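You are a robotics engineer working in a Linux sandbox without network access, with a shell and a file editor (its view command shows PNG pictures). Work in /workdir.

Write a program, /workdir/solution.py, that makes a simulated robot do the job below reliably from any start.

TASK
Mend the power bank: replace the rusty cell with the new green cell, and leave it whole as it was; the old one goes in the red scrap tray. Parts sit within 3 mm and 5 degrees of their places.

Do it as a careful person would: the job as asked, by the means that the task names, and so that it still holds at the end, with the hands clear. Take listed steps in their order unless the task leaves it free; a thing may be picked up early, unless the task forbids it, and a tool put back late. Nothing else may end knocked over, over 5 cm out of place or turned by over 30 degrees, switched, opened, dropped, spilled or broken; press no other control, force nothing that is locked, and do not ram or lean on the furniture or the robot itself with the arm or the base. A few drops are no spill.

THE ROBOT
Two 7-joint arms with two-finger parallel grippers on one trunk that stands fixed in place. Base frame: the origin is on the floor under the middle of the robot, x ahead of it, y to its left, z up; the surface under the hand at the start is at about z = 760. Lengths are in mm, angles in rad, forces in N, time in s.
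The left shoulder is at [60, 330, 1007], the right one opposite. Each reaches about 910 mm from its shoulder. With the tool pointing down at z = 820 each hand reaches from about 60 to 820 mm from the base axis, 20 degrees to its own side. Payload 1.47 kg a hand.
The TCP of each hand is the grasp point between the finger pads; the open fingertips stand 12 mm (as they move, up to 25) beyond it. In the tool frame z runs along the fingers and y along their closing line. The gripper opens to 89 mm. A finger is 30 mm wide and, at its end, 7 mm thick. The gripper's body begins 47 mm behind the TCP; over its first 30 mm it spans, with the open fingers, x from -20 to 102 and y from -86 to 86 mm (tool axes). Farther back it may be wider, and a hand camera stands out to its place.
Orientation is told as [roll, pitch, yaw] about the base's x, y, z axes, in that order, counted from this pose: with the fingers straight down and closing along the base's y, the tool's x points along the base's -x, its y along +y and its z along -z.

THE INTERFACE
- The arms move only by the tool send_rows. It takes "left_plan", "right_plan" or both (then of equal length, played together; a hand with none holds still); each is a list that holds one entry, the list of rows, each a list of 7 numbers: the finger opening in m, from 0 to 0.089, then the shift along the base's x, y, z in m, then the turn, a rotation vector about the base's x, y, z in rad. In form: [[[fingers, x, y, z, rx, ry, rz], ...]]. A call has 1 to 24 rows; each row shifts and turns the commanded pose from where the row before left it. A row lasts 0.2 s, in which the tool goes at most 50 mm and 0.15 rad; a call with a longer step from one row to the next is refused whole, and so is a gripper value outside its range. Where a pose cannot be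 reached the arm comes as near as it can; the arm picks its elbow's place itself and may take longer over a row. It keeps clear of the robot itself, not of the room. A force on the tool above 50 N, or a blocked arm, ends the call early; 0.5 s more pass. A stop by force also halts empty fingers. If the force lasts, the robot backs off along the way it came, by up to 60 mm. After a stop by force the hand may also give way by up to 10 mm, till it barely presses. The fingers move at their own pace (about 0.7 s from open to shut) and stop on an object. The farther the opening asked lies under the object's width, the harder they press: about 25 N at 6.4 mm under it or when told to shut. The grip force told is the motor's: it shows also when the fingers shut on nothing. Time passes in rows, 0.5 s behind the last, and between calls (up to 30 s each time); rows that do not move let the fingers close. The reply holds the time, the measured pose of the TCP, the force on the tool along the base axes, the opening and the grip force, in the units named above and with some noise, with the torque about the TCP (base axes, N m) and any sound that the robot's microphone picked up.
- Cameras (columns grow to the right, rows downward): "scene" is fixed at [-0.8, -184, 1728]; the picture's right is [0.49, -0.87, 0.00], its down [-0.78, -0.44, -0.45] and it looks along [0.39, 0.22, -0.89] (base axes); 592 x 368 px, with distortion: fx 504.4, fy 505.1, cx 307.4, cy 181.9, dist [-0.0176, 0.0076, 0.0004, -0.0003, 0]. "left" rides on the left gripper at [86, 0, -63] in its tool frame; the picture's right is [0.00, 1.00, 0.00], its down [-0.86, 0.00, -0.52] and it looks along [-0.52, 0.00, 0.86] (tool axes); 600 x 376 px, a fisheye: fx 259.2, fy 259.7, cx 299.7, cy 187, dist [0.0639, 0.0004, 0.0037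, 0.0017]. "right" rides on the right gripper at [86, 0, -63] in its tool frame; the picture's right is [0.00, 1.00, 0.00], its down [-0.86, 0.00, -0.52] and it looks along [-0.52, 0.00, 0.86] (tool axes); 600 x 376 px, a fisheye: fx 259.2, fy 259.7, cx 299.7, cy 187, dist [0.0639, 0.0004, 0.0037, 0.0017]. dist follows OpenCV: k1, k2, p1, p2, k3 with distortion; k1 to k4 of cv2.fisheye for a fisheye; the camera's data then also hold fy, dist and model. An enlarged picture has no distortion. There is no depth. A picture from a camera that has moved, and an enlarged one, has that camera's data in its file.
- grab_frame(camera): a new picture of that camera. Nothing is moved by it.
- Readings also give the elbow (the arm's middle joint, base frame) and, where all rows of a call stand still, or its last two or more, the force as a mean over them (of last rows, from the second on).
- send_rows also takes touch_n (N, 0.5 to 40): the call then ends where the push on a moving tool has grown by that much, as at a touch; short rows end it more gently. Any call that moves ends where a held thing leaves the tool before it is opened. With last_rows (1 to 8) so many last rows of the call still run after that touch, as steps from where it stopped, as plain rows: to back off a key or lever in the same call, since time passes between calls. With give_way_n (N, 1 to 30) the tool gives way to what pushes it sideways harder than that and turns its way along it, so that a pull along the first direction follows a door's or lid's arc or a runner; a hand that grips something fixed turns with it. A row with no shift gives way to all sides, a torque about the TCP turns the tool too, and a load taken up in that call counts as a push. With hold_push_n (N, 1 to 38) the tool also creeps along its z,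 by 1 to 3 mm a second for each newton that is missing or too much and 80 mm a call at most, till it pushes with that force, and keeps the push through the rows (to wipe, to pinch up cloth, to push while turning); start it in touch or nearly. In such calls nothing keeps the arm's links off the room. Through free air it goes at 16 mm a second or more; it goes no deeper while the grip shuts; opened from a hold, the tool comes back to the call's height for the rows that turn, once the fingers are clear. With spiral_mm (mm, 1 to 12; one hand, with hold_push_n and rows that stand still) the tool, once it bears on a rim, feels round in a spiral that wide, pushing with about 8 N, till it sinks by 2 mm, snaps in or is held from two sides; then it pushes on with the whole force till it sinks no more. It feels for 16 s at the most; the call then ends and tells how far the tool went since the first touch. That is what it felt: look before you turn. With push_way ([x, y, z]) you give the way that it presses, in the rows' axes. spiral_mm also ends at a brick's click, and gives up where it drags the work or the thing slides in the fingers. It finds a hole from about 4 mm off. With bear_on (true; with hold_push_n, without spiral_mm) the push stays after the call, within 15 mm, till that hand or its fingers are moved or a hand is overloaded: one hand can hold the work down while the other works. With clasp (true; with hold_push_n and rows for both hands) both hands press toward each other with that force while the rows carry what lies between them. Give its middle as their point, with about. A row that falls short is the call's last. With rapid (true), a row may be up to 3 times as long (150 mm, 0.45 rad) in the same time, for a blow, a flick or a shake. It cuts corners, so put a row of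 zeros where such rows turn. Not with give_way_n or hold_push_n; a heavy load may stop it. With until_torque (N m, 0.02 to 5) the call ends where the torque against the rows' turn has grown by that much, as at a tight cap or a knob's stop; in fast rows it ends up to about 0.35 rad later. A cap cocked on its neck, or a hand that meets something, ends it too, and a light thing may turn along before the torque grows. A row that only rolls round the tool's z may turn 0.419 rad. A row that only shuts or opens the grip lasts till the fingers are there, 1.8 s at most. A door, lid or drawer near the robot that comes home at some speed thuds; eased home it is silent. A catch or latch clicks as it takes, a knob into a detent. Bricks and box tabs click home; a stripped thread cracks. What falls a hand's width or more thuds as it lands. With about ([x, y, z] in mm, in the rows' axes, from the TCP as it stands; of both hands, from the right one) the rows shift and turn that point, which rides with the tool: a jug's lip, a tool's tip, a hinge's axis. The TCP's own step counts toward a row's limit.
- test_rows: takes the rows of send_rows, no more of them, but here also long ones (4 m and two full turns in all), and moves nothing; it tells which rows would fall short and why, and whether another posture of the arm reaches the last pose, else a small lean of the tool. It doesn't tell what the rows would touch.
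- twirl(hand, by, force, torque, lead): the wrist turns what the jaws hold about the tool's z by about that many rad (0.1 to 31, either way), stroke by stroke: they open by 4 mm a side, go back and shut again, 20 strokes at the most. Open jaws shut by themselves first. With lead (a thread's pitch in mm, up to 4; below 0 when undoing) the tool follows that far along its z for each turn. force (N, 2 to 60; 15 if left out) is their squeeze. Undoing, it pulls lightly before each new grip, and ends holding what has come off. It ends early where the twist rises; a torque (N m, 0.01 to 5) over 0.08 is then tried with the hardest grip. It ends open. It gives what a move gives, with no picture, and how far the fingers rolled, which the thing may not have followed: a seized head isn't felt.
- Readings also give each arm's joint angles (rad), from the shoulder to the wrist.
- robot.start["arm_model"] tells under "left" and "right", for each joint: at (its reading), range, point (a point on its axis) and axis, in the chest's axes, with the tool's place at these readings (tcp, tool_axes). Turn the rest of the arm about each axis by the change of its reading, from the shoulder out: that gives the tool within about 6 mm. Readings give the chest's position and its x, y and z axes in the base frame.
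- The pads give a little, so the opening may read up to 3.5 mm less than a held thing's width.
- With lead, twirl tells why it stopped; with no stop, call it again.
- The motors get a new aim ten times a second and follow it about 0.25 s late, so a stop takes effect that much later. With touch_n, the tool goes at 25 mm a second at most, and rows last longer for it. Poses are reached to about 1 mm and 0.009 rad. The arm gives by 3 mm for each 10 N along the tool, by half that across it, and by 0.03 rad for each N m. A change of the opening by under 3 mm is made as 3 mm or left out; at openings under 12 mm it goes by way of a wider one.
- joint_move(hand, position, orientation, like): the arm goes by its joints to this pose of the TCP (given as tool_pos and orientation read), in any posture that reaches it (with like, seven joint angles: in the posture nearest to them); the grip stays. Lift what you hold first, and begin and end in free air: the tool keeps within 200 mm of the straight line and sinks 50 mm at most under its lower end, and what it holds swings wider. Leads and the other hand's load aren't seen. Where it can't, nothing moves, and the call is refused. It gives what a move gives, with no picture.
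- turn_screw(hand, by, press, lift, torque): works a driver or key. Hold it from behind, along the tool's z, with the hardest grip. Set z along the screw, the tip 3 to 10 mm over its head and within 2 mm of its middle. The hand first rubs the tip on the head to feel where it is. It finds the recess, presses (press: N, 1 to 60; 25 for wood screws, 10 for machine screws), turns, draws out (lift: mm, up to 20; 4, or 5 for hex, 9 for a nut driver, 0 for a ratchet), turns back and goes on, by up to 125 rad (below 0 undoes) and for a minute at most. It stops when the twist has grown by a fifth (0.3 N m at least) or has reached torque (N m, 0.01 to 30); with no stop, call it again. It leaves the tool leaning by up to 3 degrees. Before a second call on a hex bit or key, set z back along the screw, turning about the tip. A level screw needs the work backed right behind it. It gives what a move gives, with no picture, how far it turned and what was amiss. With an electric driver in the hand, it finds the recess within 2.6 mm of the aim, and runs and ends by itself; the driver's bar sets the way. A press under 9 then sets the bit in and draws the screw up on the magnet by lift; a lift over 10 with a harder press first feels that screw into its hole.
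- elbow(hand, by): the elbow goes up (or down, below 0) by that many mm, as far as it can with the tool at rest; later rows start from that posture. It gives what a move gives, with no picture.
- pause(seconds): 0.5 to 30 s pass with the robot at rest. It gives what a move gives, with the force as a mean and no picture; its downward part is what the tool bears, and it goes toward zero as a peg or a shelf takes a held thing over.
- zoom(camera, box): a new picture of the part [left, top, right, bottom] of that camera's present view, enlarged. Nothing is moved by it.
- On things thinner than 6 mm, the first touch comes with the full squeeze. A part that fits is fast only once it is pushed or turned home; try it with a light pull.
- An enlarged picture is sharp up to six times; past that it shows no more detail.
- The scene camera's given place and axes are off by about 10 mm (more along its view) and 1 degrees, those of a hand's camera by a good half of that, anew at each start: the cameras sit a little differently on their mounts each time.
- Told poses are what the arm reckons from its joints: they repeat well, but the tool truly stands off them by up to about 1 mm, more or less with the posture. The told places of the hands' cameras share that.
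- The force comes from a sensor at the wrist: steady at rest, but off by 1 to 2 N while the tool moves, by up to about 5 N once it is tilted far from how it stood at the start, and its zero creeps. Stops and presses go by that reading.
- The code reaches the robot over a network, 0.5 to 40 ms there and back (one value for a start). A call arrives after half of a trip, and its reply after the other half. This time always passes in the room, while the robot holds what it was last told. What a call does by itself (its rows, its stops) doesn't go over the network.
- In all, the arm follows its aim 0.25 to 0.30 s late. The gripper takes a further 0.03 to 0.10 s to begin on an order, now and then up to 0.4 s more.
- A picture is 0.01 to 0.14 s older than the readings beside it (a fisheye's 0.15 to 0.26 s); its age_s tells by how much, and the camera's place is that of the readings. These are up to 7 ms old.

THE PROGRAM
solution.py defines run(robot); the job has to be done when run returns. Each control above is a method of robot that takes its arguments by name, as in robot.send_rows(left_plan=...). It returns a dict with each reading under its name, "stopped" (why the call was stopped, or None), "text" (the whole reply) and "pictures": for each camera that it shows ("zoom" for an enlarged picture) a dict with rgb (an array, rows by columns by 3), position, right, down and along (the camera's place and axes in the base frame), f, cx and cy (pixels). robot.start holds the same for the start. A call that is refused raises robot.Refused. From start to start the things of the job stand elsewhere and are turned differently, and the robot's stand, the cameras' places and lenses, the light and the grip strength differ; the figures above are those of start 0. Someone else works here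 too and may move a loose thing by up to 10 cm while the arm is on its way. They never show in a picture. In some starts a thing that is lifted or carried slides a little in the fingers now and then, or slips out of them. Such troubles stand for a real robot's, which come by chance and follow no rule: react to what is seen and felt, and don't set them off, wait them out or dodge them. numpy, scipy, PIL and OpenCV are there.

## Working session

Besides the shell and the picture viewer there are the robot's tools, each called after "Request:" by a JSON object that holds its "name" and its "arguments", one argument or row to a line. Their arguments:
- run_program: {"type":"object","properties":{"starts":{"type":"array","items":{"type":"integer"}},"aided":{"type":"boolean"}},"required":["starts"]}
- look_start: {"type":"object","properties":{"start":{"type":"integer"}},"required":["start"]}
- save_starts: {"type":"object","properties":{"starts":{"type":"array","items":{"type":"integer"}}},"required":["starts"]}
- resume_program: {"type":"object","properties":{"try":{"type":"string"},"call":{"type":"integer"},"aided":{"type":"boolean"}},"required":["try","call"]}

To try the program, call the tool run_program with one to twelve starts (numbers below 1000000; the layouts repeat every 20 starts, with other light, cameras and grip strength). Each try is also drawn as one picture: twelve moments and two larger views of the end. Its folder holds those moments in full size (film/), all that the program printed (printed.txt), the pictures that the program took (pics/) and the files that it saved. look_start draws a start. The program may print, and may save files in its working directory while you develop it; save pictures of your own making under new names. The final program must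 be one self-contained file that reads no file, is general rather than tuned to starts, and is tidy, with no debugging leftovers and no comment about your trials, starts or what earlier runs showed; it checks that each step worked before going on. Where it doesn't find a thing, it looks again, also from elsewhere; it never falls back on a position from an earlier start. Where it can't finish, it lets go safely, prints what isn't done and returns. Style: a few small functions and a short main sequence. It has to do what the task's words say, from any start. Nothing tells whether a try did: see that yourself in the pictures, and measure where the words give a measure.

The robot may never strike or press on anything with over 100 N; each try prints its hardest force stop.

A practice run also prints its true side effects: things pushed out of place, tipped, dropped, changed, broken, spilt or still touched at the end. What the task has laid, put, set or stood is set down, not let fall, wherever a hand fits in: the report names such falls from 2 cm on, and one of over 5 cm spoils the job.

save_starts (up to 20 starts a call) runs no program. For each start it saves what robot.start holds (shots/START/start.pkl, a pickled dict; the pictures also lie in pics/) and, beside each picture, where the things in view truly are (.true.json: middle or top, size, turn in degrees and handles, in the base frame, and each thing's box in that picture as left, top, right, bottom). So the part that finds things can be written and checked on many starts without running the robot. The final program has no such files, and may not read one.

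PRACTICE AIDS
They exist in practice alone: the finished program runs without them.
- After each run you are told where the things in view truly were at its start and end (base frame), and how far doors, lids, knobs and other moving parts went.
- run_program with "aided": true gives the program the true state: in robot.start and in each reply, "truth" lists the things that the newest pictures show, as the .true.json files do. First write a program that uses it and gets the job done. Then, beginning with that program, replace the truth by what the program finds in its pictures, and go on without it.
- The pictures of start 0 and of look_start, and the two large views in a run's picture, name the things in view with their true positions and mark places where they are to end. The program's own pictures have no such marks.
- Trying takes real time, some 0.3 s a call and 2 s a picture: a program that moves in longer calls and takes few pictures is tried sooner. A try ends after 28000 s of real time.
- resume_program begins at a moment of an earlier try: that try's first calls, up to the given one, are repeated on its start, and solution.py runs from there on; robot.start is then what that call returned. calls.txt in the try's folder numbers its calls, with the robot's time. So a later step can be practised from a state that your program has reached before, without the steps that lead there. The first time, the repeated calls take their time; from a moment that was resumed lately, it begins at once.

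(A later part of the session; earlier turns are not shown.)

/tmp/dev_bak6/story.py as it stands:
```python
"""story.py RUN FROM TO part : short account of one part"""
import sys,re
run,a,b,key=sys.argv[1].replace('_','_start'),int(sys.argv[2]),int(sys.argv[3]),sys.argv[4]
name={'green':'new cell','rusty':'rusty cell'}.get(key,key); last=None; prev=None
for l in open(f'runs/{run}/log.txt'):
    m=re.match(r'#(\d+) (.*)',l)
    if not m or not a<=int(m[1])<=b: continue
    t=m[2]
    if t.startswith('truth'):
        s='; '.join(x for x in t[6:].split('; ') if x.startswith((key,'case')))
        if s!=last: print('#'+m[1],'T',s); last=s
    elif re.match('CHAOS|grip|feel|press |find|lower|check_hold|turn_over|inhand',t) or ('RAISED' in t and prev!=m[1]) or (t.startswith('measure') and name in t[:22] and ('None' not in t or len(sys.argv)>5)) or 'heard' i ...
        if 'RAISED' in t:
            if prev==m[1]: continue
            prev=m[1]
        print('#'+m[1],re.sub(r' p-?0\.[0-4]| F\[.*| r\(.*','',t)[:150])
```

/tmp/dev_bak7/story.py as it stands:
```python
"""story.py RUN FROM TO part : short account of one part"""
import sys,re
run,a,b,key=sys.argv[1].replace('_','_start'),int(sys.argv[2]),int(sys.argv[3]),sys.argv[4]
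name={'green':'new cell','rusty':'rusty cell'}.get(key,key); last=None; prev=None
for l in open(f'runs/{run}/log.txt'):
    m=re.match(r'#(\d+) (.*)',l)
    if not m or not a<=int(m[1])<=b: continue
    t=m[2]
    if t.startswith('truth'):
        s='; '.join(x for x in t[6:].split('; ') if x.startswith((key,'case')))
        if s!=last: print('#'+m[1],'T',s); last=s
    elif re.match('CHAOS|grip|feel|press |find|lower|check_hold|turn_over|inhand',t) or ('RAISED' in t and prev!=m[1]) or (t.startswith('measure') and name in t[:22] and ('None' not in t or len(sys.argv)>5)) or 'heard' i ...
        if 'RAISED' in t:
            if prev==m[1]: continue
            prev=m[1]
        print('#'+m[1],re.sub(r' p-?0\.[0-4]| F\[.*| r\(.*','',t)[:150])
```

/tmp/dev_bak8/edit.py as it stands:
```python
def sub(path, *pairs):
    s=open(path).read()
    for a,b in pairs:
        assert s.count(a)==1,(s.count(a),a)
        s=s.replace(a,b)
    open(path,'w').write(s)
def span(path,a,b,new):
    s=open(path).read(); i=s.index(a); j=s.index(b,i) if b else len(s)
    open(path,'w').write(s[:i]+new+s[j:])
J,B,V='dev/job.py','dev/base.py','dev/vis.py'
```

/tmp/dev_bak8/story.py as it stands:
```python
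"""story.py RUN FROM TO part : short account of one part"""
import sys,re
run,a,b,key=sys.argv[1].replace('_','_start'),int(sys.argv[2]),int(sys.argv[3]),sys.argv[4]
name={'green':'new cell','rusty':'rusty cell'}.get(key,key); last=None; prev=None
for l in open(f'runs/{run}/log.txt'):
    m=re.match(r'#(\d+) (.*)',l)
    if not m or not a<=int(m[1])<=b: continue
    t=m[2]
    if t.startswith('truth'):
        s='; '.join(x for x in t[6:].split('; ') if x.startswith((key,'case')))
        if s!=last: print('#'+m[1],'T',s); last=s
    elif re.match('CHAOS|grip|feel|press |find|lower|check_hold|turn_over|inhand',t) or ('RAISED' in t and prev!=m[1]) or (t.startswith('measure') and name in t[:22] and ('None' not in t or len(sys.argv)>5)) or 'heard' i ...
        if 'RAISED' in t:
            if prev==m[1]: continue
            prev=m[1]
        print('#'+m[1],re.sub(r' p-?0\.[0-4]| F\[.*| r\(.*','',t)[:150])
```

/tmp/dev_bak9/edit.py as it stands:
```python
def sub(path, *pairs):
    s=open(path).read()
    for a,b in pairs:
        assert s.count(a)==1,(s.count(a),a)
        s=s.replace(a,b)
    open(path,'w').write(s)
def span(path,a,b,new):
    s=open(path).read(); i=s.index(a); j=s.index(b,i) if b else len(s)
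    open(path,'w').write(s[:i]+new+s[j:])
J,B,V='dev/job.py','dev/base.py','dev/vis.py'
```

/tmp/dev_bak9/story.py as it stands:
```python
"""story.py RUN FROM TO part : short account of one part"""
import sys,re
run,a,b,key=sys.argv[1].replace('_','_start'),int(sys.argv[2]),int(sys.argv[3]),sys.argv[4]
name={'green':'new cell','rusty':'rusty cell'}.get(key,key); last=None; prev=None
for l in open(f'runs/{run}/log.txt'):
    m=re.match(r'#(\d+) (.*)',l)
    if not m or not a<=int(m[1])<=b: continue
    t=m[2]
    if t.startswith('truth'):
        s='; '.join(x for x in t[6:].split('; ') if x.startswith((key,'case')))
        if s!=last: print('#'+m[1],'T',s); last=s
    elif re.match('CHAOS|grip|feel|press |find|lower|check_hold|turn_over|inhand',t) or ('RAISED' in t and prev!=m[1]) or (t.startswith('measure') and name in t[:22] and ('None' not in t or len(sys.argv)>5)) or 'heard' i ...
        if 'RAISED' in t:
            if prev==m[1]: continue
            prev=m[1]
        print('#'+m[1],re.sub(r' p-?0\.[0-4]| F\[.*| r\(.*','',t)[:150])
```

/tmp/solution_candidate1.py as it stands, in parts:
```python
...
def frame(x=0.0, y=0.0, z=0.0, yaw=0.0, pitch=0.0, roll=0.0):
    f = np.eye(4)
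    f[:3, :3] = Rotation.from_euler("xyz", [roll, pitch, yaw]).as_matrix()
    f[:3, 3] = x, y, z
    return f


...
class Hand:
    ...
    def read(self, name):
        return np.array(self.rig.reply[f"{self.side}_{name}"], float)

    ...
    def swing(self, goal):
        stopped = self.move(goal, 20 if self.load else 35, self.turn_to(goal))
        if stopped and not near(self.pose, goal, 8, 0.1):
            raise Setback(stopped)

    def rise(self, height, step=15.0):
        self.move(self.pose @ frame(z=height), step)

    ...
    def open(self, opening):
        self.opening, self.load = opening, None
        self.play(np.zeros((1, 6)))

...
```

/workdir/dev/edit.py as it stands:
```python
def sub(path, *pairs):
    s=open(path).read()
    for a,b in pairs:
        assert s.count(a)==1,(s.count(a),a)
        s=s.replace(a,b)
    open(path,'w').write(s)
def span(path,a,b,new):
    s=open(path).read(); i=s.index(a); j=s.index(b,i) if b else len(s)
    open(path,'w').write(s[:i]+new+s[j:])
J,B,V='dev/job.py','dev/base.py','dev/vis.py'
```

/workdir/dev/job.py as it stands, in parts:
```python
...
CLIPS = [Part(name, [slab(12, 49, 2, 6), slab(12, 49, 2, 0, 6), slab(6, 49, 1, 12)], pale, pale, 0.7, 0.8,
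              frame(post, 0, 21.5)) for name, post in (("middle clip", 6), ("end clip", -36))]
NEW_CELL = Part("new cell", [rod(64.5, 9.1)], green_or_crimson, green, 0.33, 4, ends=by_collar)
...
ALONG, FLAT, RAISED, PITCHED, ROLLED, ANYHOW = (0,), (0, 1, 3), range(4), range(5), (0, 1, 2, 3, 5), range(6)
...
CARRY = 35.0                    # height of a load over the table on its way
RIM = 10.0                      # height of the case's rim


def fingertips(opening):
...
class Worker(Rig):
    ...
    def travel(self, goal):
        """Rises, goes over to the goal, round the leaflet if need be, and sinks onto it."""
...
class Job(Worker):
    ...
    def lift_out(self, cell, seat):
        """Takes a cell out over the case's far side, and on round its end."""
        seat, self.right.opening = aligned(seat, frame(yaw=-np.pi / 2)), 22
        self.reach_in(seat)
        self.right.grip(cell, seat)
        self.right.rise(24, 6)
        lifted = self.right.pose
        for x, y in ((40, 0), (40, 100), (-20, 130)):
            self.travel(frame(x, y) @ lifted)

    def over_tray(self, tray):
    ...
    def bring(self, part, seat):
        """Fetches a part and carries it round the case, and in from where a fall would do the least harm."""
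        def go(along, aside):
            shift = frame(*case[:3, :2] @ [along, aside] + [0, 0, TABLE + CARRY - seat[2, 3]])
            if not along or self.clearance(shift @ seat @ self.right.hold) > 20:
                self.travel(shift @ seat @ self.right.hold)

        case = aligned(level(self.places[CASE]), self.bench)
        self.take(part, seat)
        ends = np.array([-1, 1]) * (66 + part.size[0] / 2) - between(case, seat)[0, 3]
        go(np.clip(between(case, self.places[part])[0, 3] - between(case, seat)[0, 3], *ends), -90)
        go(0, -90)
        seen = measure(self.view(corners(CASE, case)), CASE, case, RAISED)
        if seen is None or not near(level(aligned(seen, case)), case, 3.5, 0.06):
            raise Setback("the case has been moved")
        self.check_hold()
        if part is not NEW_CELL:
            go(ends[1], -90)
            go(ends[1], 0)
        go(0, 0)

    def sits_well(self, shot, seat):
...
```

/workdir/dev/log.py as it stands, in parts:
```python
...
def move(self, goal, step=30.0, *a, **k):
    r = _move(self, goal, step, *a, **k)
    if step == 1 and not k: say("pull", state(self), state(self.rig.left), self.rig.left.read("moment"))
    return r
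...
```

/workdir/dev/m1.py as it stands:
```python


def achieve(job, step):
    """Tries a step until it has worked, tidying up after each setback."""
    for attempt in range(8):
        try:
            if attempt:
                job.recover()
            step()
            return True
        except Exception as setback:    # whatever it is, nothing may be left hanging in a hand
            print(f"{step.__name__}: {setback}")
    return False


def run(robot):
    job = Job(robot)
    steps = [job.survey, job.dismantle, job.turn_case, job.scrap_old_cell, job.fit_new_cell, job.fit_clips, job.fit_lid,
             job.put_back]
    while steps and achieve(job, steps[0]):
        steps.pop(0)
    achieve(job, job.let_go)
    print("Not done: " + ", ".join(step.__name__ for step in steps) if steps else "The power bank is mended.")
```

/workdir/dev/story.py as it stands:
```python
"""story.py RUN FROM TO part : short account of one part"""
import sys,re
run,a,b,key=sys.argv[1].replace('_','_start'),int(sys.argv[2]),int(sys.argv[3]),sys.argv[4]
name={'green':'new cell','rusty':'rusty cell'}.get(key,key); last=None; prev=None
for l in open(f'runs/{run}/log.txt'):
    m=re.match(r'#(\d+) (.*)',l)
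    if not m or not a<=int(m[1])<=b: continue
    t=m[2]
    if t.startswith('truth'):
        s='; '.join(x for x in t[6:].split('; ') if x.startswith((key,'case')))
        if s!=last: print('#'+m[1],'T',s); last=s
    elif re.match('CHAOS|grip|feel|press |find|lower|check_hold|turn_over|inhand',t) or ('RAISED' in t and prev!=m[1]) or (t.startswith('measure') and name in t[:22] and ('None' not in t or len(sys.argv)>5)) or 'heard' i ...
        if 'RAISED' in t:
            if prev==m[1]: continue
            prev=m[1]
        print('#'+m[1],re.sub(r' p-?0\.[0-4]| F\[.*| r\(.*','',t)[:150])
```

```bash
cd /workdir && python dev/story.py 062_9 186 215 rusty | head -14; python dev/story.py 062_9 300 340 clip | cut -c1-130
```

```text
#192 feel [(346.8 -356.4 793.7 y-89.5)] -> 1.4
#193 grip [rusty cell (346.8 -356.4 762.6 y-89.5)] -> None
#195 travel [(386.2 -355.7 819.3 y-89.7)] RAISED the rusty cell slipped out of the fingers
#200 T case [332 -341 773] 90/0; rusty [346 -356 772] 90/11
#206 feel [(346.2 -356.6 793.7 y-90.1)] -> 2.7
#207 grip [rusty cell (346.2 -356.6 762.6 y-90.1)] -> None
#302 feel [(329.6 -335.0 814.0 y-90.4)] -> -0.5
#307 press [(329.6 -335.0 798.0 y-90.4) 13] -> None
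#309 T case [331 -341 773] 91/0; clip [482 -502 763] -79/0; clip [331 -335 789] 89/0
#309 inhand middle clip [  0.1   0.6 -20. ] yaw 0 tilt 0 hold (-0.4 0.0 23.5 y-180.0)
#309 measure [middle clip (330.5 -334.5 785.5 y89.5)] 1 -> (330.5 -334.6 785.5 y89.5) 1.00 0.91 0.42 1.00 0.91 0.44
#309 check_hold [] -> None (-0.3 0.0 23.5 y-180.0)
#311 feel [(329.6 -333.7 814.0 y-90.4)] -> 0.2
#316 press [(329.6 -333.7 798.0 y-90.4) 13] -> None
#324 press [(320.1 -332.8 788.0 y-90.4) 32] -> None
#330 press [(320.1 -332.8 788.0 y-90.4) 40] -> None
#331 press_home [middle clip] RAISED the middle clip did not snap home
#337 T case [329 -342 773] 91/0; clip [482 -502 763] -79/0; clip [329 -333 787] 90/35
#337 measure [middle clip (330.1 -332.8 783.2 y89.6 p-0.5)] 4 -> (327.6 -334.1 782.0 y89.6 p-0.5) 0.98 0.53 0.98 0.53
```

```bash
cd /workdir && python - <<'E'
exec(open('dev/edit.py').read())
sub(J,
('''            self.travel(frame(x, y) @ lifted)
''','''            self.right.move(frame(x, y) @ lifted, 20)
'''),
('''        if part is not NEW_CELL:
            go(ends[1], -90)
            go(ends[1], 0)
        go(0, 0)
''','''        if part is NEW_CELL:
            return self.right.swing(frame(z=24) @ seat @ self.right.hold)
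        for along, aside in ((ends[1], -90), (ends[1], 0), (0, 0)):
            go(along, aside)
'''))
import glob,re,numpy as np,collections
rows=[]
for f in sorted(glob.glob('runs/05[1-9]*/log.txt')+glob.glob('runs/06*/log.txt')):
    hs=[];part=None
    for l in open(f):
        m=re.match(r'#(\d+) bring \[(\w+ clip) \((\S+) (\S+) \S+ y(\S+) .*-> None',l)
        if m: part=m[2]; hs=[]; yaw=float(m[5])
        m=re.match(r'#(\d+) press \[\((\S+) (\S+) (\S+) y(\S+) .*\) 13\] .* r\((\S+) (\S+) (\S+) ',l)
        if m and part: hs.append((round(float(m[8])-float(m[4])-7,1),round(float(m[6])-float(m[2]),1),round(float(m[7])-float(m[3]),1))); hand=float(m[5])
        m=re.match(r'#(\d+) (press_home \[\w+ clip\]|offer .*RAISED)',l)
        if m and part and hs:
            rows.append((f[5:-8],part,round(hand),hs,'RAISED' not in l)); part=None
print(len(rows), 'offers'); 
for p in ('middle clip','end clip'):
    r=[x for x in rows if x[1]==p]
    print(p,len(r),'first-time heights',sorted(x[3][0][0] for x in r if x[0][:11]!='056_start82'))
for x in rows:
    if (len(x[3])>1 or not x[4]) and x[0][:11]!='056_start82': print(*x)
E
sed -n '/def offer/,/def snap_on/p' dev/job.py
```

```text
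101 offers
middle clip 55 first-time heights [0.0, 0.1, 0.1, 0.1, 0.1, 0.2, 0.2, 0.2, 0.3, 0.3, 0.3, 0.3, 0.3, 0.3, 0.3, 0.3, 0.3, 0.3, 0.4, 0.4, 0.4, 0.4, 0.4, 0.4, 0.4, 0.4, 0.4, 0.4, 0.5, 0.5, 0.5, 0.5, 0.6, 0.6, 0.6, 0.7, 0.7, 0.8, 1.5, 1.6, 1.8, 3.2, 3.6, 3.7, 3.9, 4.0, 4.1, 5.6]
end clip 46 first-time heights [-0.1, -0.1, 0.0, 0.0, 0.0, 0.1, 0.1, 0.1, 0.1, 0.2, 0.2, 0.2, 0.2, 0.3, 0.3, 0.3, 0.3, 0.3, 0.3, 0.4, 0.4, 0.4, 0.4, 0.4, 0.4, 0.4, 0.5, 0.5, 0.5, 0.5, 0.5, 0.6, 0.6, 0.8, 1.4, 1.5, 1.6, 1.6, 3.1, 3.7, 3.7, 4.0, 4.1, 4.4, 5.3]
051_start66 middle clip 90 [(5.6, 0.7, -0.6), (0.8, 0.5, 0.3)] True
051_start66 end clip 90 [(5.3, 0.8, 0.0), (0.9, 0.7, -0.6)] True
051_start70 middle clip 90 [(4.1, 0.6, 0.1), (0.0, 0.9, 0.1)] True
052_start76 middle clip 90 [(4.0, 1.1, 0.2), (3.7, 1.2, -0.2), (-0.5, 1.2, -0.5)] True
056_start83 end clip 90 [(3.7, 0.3, -0.2), (1.4, 0.3, 0.5)] True
056_start85 middle clip 90 [(3.7, 1.3, -0.4), (5.0, 0.6, -0.4), (4.8, 0.0, -0.2), (0.2, 1.4, 0.1)] True
057_start89 end clip 90 [(3.7, 0.4, -0.2), (1.3, 0.9, 0.1)] True
059_start93 end clip 89 [(4.1, 1.0, -0.2), (4.3, 1.1, 0.5), (4.3, 0.7, 0.2), (0.1, 0.6, 0.6)] True
059_start96 middle clip 90 [(3.6, 1.5, -0.2), (0.9, 0.9, 0.3)] False
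059_start98 end clip 90 [(4.4, 1.2, -0.1), (3.9, 0.4, 1.2), (0.1, 0.8, -0.6)] True
060_start98 end clip 89 [(4.0, 0.8, 0.3), (0.3, 0.5, 0.7)] True
062_start9 middle clip -90 [(3.9, 0.8, -0.1), (1.7, 0.5, 0.4)] False
    def offer(self, case):
        """Lays a clip or the lid on its seat, feeling round for the place where it sinks in."""
        part = self.right.load
        middle, force = (-0.4, 3) if part is LID else (0.4, 13)
        for x, y in ((0, 0), (1.2, 0), (-1.2, 0), (0, 1.2), (0, -1.2)):
            seat = aligned(case @ frame(middle + x, y) @ part.seat, self.stance)
            if self.right.feel(seat @ frame(z=9) @ self.right.hold) < 2:
                self.right.settle(seat @ frame(z=9) @ self.right.hold)
                self.right.press(seat @ frame(z=-7) @ self.right.hold, force)
            if between(seat, self.places[part])[2, 3] > 3.4:
                self.check_hold()
            if between(seat, self.places[part])[2, 3] <= 3.4:
                return self.right.release()
            self.right.rise(12)
        if part is LID:
            self.flip_lid()
        raise Setback(f"the {part.name} does not find its seat")

    def press_home(self, part):
        """Presses on a part with shut fingers, slanting inward by as much as the arm gives outward."""
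        top = level(aligned(self.places[part], self.right.pose)) @ frame(z=part.seat[2, 3] + part.outlines[0][0, 2])
        self.right.open(0)
        for force in (32, 40):
            self.right.settle(frame(2, 0, fingertips(0) + 6) @ top)
            self.right.press(frame(-10, 0, fingertips(0) - 24) @ top, force)
            self.right.rise(12, 6)
            if "snap" in self.heard:
                return self.right.rise(24)
        raise Setback(f"the {part.name} did not snap home")

    def snap_on(self, part):
```

```bash
cd /workdir && python - <<'E'
exec(open('dev/edit.py').read())
sub(J,
('self.right.rise(24, 6)','self.right.rise(POSTS, 6)'),
('frame(z=24) @ seat @ self.right.hold','frame(z=POSTS) @ seat @ self.right.hold'),
('''RIM = 10.0                      # height of the case's rim
''','''RIM = 10.0                      # height of the case's rim
POSTS = 27.0                    # how far a cell is lifted from its seat to clear the posts
'''))
E
awk 'length>120' dev/job.py dev/m1.py; cat dev/mkchaos.sh; dev/mkchaos.sh 5 3 0.35 0.03; python -c "import solution"; rm -f log.txt
```

```text
#!/bin/bash
cd /workdir; echo -e "\nSEED, DROPS, NEAR, FAR = $1, $2, $3, $4" > /tmp/cfg.py
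cat dev/base.py dev/vis.py dev/job.py dev/m1.py dev/log.py /tmp/cfg.py dev/chaos.py > solution.py; python -c "import solution"; rm -f log.txt
```

Request:
{"name": "run_program", "arguments": {
  "starts": [20,23,24,31,34,37],
  "aided": true
}}

```text
start 20: the program ran to its end; ended at 714 s after 540 calls; force stops 0; side effects: none; picture: runs/064_start20/film.png
truly, at the start (base frame, mm): power bank case middle [395.0, -225.0, 773.0], turned -19.0 degrees; green cell middle [511.0, -167.0, 769.0], turned 2.0 degrees; power bank lid middle [395.0, -225.0, 780.0], turned -19.0 degrees; red scrap tray top [311.0, 131.0, 764.0], turned -95.0 degrees; leaflet middle [486.0, 161.0, 893.0], turned -89.0 degrees; cell rest middle [334.0, -17.0, 766.0], turned -68.0 degrees; warming plate middle [685.0, 50.0, 794.0], turned 90.0 degrees; red scrap tray middle [311.0, 131.0, 772.0], turned -95.0 degrees; suction cup middle [650.0, -210.0, 781.0], turned 90.0 degrees
truly, at the end (base frame, mm): power bank case middle [332.0, -289.0, 773.0], turned 91.0 degrees; green cell middle [348.0, -304.0, 772.0], turned 91.0 degrees; green cell middle [318.0, -305.0, 772.0], turned 91.0 degrees; cell clip middle [416.0, -412.0, 763.0], turned -90.0 degrees; cell clip middle [370.0, -221.0, 763.0], turned 92.0 degrees; power bank lid middle [322.0, -452.0, 770.0], turned -90.0 degrees; red scrap tray top [311.0, 131.0, 764.0], turned -95.0 degrees; cell rest middle [334.0, -17.0, 766.0], turned -68.0 degrees; suction cup middle [650.0, -210.0, 781.0], turned 90.0 degrees; red scrap tray middle [311.0, 131.0, 772.0], turned -95.0 degrees; leaflet middle [486.0, 161.0, 893.0], turned -89.0 degrees; warming plate middle [685.0, 50.0, 794.0], turned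 90.0 degrees
truly, parts that move: screwdriver swivel cap turns from 0 (shut) to 360 (open) degrees: -0 at the start, -0 to -0 on the way, -0 at the end
turn_case: the case slipped out of the fingers
fit_clips: the middle clip slipped out of the fingers
fit_clips: the middle clip slipped out of the fingers
fit_clips: the middle clip was hemmed in
fit_clips: the middle clip was not top up
fit_clips: the middle clip slipped out of the fingers
fit_clips: the middle clip was hemmed in
fit_clips: the case has been moved
fit_clips: the middle clip slipped out of the fingers
Not done: fit_clips, fit_lid, put_back

start 23: the program ran to its end; ended at 775 s after 584 calls; force stops 0; side effects: none; picture: runs/064_start23/film.png
truly, at the start (base frame, mm): power bank case middle [375.0, -283.0, 773.0], turned -42.0 degrees; green cell middle [272.0, -99.0, 769.0], turned -128.0 degrees; power bank lid middle [375.0, -283.0, 780.0], turned -42.0 degrees; red scrap tray top [327.0, 80.0, 764.0], turned -90.0 degrees; leaflet middle [484.0, 90.0, 893.0], turned -90.0 degrees; cell rest middle [335.0, -69.0, 766.0], turned -103.0 degrees; red scrap tray middle [327.0, 80.0, 772.0], turned -90.0 degrees; warming plate middle [685.0, 0.0, 794.0], turned 90.0 degrees; suction cup middle [650.0, -260.0, 781.0], turned 90.0 degrees; magnifying glass middle [845.0, -90.0, 769.0], turned 98.0 degrees
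truly, at the end (base frame, mm): power bank case middle [366.0, -429.0, 773.0], turned 58.0 degrees; green cell middle [371.0, -449.0, 772.0], turned 58.0 degrees; green cell middle [346.0, -433.0, 772.0], turned 58.0 degrees; cell clip middle [414.0, -559.0, 763.0], turned 101.0 degrees; cell clip middle [369.0, -424.0, 785.0], turned 57.0 degrees; power bank lid middle [315.0, -537.0, 770.0], turned -94.0 degrees; rusty cell middle [326.0, 67.0, 773.0], turned -89.0 degrees; red scrap tray top [327.0, 80.0, 764.0], turned -90.0 degrees; suction cup middle [650.0, -260.0, 781.0], turned 90.0 degrees; inner frame middle [834.0, -658.0, 766.0], turned -1.0 degrees; precision screwdriver middle [786.0, -778.0, 770.0], turned 60.0 degrees; screwdriver swivel cap middle [816.0, -725.0, 770.0], turned to -0.0 degrees (shut 0.0, open 360.0)
truly, parts that move: screwdriver swivel cap turns from 0 (shut) to 360 (open) degrees: -0 at the start, -0 to -0 on the way, -0 at the end
scrap_old_cell: the rusty cell slipped out of the fingers
scrap_old_cell: the rusty cell slipped out of the fingers
scrap_old_cell: the rusty cell was hemmed in
scrap_old_cell: the rusty cell slipped out of the fingers
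fit_clips: the middle clip slipped out of the fingers
fit_clips: the middle clip was hemmed in
fit_clips: the middle clip slipped out of the fingers
fit_clips: the case has been moved
fit_clips: the middle clip was not top up
fit_clips: the end clip was hemmed in
fit_clips: the case has been moved
fit_clips: the end clip slipped out of the fingers
Not done: fit_clips, fit_lid, put_back

start 24: the program ran to its end; ended at 617 s after 471 calls; force stops 0; side effects: none; picture: runs/064_start24/film.png
truly, at the start (base frame, mm): power bank case middle [513.0, -93.0, 773.0], turned -108.0 degrees; green cell middle [694.0, -102.0, 769.0], turned -147.0 degrees; power bank lid middle [513.0, -93.0, 780.0], turned -108.0 degrees; red scrap tray top [477.0, 270.0, 764.0], turned -93.0 degrees; cell rest middle [448.0, 118.0, 766.0], turned -105.0 degrees; red scrap tray middle [477.0, 270.0, 772.0], turned -93.0 degrees; leaflet middle [644.0, 233.0, 893.0], turned -89.0 degrees
truly, at the end (base frame, mm): power bank case middle [514.0, -92.0, 773.0], turned -108.0 degrees; green cell middle [505.0, -74.0, 772.0], turned -108.0 degrees; power bank lid middle [514.0, -92.0, 780.0], turned -108.0 degrees; rusty cell middle [482.0, 255.0, 773.0], turned 85.0 degrees; red scrap tray top [477.0, 270.0, 764.0], turned -93.0 degrees; cell rest middle [448.0, 118.0, 766.0], turned -105.0 degrees; suction cup middle [800.0, -110.0, 781.0], turned 90.0 degrees; leaflet middle [644.0, 233.0, 893.0], turned -89.0 degrees; red scrap tray middle [477.0, 270.0, 772.0], turned -93.0 degrees; warming plate middle [835.0, 150.0, 794.0], turned 90.0 degrees
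truly, parts that move: screwdriver swivel cap turns from 0 (shut) to 360 (open) degrees: -0 at the start, -0 to -0 on the way, -0 at the end
scrap_old_cell: the rusty cell slipped out of the fingers
fit_clips: the middle clip does not find its seat
The power bank is mended.

start 31: the program ran to its end; ended at 846 s after 643 calls; force stops 0; side effects: none; picture: runs/064_start31/film.png
truly, at the start (base frame, mm): power bank case middle [561.0, -136.0, 773.0], turned -135.0 degrees; green cell middle [336.0, -68.0, 769.0], turned -6.0 degrees; power bank lid middle [561.0, -136.0, 780.0], turned -135.0 degrees; red scrap tray top [370.0, 181.0, 764.0], turned -92.0 degrees; leaflet middle [554.0, 190.0, 893.0], turned -90.0 degrees; red scrap tray middle [370.0, 181.0, 772.0], turned -92.0 degrees; cell rest middle [392.0, 17.0, 766.0], turned -105.0 degrees; warming plate middle [735.0, 100.0, 794.0], turned 90.0 degrees; suction cup middle [700.0, -160.0, 781.0], turned 90.0 degrees
truly, at the end (base frame, mm): power bank case middle [562.0, -137.0, 773.0], turned -134.0 degrees; green cell middle [562.0, -116.0, 772.0], turned -134.0 degrees; power bank lid middle [562.0, -137.0, 780.0], turned -134.0 degrees; rusty cell middle [369.0, 170.0, 773.0], turned 88.0 degrees; red scrap tray top [370.0, 182.0, 764.0], turned -92.0 degrees; suction cup middle [700.0, -160.0, 781.0], turned 90.0 degrees; cell rest middle [392.0, 17.0, 766.0], turned -105.0 degrees; warming plate middle [735.0, 100.0, 794.0], turned 90.0 degrees; leaflet middle [554.0, 190.0, 893.0], turned -90.0 degrees; magnifying glass middle [895.0, 10.0, 769.0], turned 98.0 degrees; red scrap tray middle [370.0, 182.0, 772.0], turned -92.0 degrees
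truly, parts that move: screwdriver swivel cap turns from 0 (shut) to 360 (open) degrees: -0 at the start, -0 to -0 on the way, -0 at the end
scrap_old_cell: the rusty cell slipped out of the fingers
scrap_old_cell: the rusty cell was hemmed in
fit_clips: the end clip slipped out of the fingers
fit_clips: the end clip was not top up
fit_clips: the end clip slipped out of the fingers
fit_clips: the end clip was hemmed in
fit_clips: the end clip slipped out of the fingers
The power bank is mended.

start 34: the program ran to its end; ended at 585 s after 404 calls; force stops 0; side effects: none; picture: runs/064_start34/film.png
truly, at the start (base frame, mm): power bank case middle [423.0, -14.0, 773.0], turned -33.0 degrees; green cell middle [323.0, 194.0, 769.0], turned -42.0 degrees; power bank lid middle [423.0, -14.0, 780.0], turned -33.0 degrees; red scrap tray top [375.0, 313.0, 764.0], turned -100.0 degrees; leaflet middle [554.0, 290.0, 893.0], turned -90.0 degrees; red scrap tray middle [375.0, 313.0, 772.0], turned -100.0 degrees; cell rest middle [414.0, 112.0, 766.0], turned -87.0 degrees; suction cup middle [700.0, -60.0, 781.0], turned 90.0 degrees; warming plate middle [735.0, 200.0, 794.0], turned 90.0 degrees
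truly, at the end (base frame, mm): power bank case middle [382.0, -163.0, 773.0], turned 97.0 degrees; green cell middle [323.0, 194.0, 769.0], turned -42.0 degrees; green cell middle [370.0, -179.0, 772.0], turned 98.0 degrees; cell clip middle [483.0, -282.0, 763.0], turned -90.0 degrees; cell clip middle [484.0, -361.0, 763.0], turned -90.0 degrees; power bank lid middle [389.0, -320.0, 770.0], turned -90.0 degrees; rusty cell middle [692.0, -92.0, 769.0], turned 129.0 degrees; red scrap tray top [375.0, 313.0, 764.0], turned -100.0 degrees; red scrap tray middle [375.0, 313.0, 772.0], turned -100.0 degrees; leaflet middle [554.0, 290.0, 893.0], turned -90.0 degrees
truly, parts that move: screwdriver swivel cap turns from 0 (shut) to 360 (open) degrees: -0 at the start, -0 to -0 on the way, -0 at the end
scrap_old_cell: the rusty cell slipped out of the fingers
scrap_old_cell: the rusty cell slipped out of the fingers
scrap_old_cell: the rusty cell was hemmed in
scrap_old_cell: the rusty cell slipped out of the fingers
scrap_old_cell: the rusty cell is nowhere to be seen
scrap_old_cell: the rusty cell is nowhere to be seen
scrap_old_cell: the rusty cell is nowhere to be seen
scrap_old_cell: the rusty cell is nowhere to be seen
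Not done: scrap_old_cell, fit_new_cell, fit_clips, fit_lid, put_back

start 37: the program ran to its end; ended at 1127 s after 864 calls; force stops 0; side effects: none; picture: runs/064_start37/film.png
truly, at the start (base frame, mm): power bank case middle [546.0, -312.0, 773.0], turned -150.0 degrees; green cell middle [372.0, -242.0, 769.0], turned -15.0 degrees; power bank lid middle [546.0, -312.0, 780.0], turned -150.0 degrees; red scrap tray top [325.0, 79.0, 764.0], turned -77.0 degrees; leaflet middle [504.0, 90.0, 893.0], turned -90.0 degrees; cell rest middle [343.0, -63.0, 766.0], turned -106.0 degrees; red scrap tray middle [325.0, 79.0, 772.0], turned -77.0 degrees; warming plate middle [685.0, 0.0, 794.0], turned 90.0 degrees; warming plate power key middle [755.0, -80.0, 793.0], slid to -0.0 (shut 0.0, open 2.0); suction cup middle [650.0, -260.0, 781.0], turned 90.0 degrees; warming plate heat dial middle [764.0, 77.0, 788.0], turned to 0.0 degrees (shut 0.0, open 240.0); warming plate cord middle [672.0, 205.0, 767.0]; warming plate plug middle [680.0, 293.0, 818.0], turned 0.0 degrees
truly, at the end (base frame, mm): power bank case middle [435.0, -414.0, 773.0], turned 89.0 degrees; green cell middle [449.0, -429.0, 772.0], turned 90.0 degrees; green cell middle [420.0, -428.0, 772.0], turned 90.0 degrees; cell clip middle [437.0, -384.0, 772.0], turned 89.0 degrees; cell clip middle [435.0, -408.0, 785.0], turned 89.0 degrees; power bank lid middle [340.0, -576.0, 770.0], turned 59.0 degrees; rusty cell middle [325.0, 66.0, 773.0], turned 103.0 degrees; red scrap tray top [325.0, 79.0, 764.0], turned -77.0 degrees; suction cup middle [650.0, -260.0, 781.0], turned 90.0 degrees; cell rest middle [343.0, -63.0, 766.0], turned -106.0 degrees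; warming plate power key middle [755.0, -80.0, 793.0], slid to -0.0 (shut 0.0, open 2.0)
truly, parts that move: warming plate power key slides from 0 (shut) to 2 (open) mm: -0 at the start, -0 to -0 on the way, -0 at the end; warming plate heat dial turns from 0 (shut) to 240 (open) degrees: 0 at the start, 0 to 0 on the way, 0 at the end; screwdriver swivel cap turns from 0 (shut) to 360 (open) degrees: -0 at the start, -0 to -0 on the way, -0 at the end
scrap_old_cell: the rusty cell slipped out of the fingers
scrap_old_cell: the rusty cell was hemmed in
fit_clips: the middle clip is not between the fingers
fit_clips: the end clip slipped out of the fingers
fit_clips: the end clip slipped out of the fingers
fit_clips: the end clip was hemmed in
fit_clips: the end clip was hemmed in
fit_clips: the end clip was hemmed in
fit_clips: the end clip was hemmed in
fit_clips: the end clip was hemmed in
Not done: fit_clips, fit_lid, put_back
```

```bash
cd /workdir; ls; ls dev; ls runs | tail -20; wc -l /tmp/solution_candidate1.py dev/*.py
```

```text
__pycache__
dev
mont.py
pics
runs
shots
solution.py
start0
tab.py
base.py
caseerr.py
chaos.py
chaos2.py
e1.py
e2.py
e3.py
e4.py
e5.py
e6.py
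e7.py
e8.py
e9.py
e_lid.py
e_roll.py
edit.py
faces.py
job.py
lib.py
log.py
m1.py
m2.py
mk.sh
mkchaos.sh
ov.py
rep.py
res.py
seg.py
slips.py
story.py
t0.py
t1.py
t2.py
t3.py
t4.py
t5.py
tcase.py
tcell.py
tfalse.py
thand.py
thand2.py
tin.py
tseat.py
vis.py
x1.py
x2.py
x3.py
x4.py
x5.py
x6.py
x7.py
x8.py
060_start98
061_start100
061_start101
061_start102
061_start103
061_start104
061_start105
061_start106
061_start107
061_start108
061_start109
062_start18
062_start9
063_start9
064_start20
064_start23
064_start24
064_start31
064_start34
064_start37
  1140 /tmp/solution_candidate1.py
   202 dev/base.py
    13 dev/caseerr.py
    23 dev/chaos.py
    23 dev/chaos2.py
    12 dev/e1.py
    16 dev/e2.py
    20 dev/e3.py
     8 dev/e4.py
    22 dev/e5.py
    14 dev/e6.py
    29 dev/e7.py
    31 dev/e8.py
    10 dev/e9.py
     2 dev/e_lid.py
    22 dev/e_roll.py
    10 dev/edit.py
    32 dev/faces.py
   784 dev/job.py
    64 dev/lib.py
    99 dev/log.py
    23 dev/m1.py
    10 dev/m2.py
    28 dev/ov.py
    10 dev/rep.py
    18 dev/res.py
    10 dev/seg.py
    20 dev/slips.py
    16 dev/story.py
     7 dev/t0.py
    28 dev/t1.py
    22 dev/t2.py
    10 dev/t3.py
    12 dev/t4.py
    16 dev/t5.py
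    12 dev/tcase.py
    15 dev/tcell.py
    24 dev/tfalse.py
    17 dev/thand.py
    17 dev/thand2.py
    20 dev/tin.py
    18 dev/tseat.py
   155 dev/vis.py
    16 dev/x1.py
    12 dev/x2.py
    15 dev/x3.py
    21 dev/x4.py
    13 dev/x5.py
    10 dev/x6.py
    23 dev/x7.py
    27 dev/x8.py
  3221 total
```

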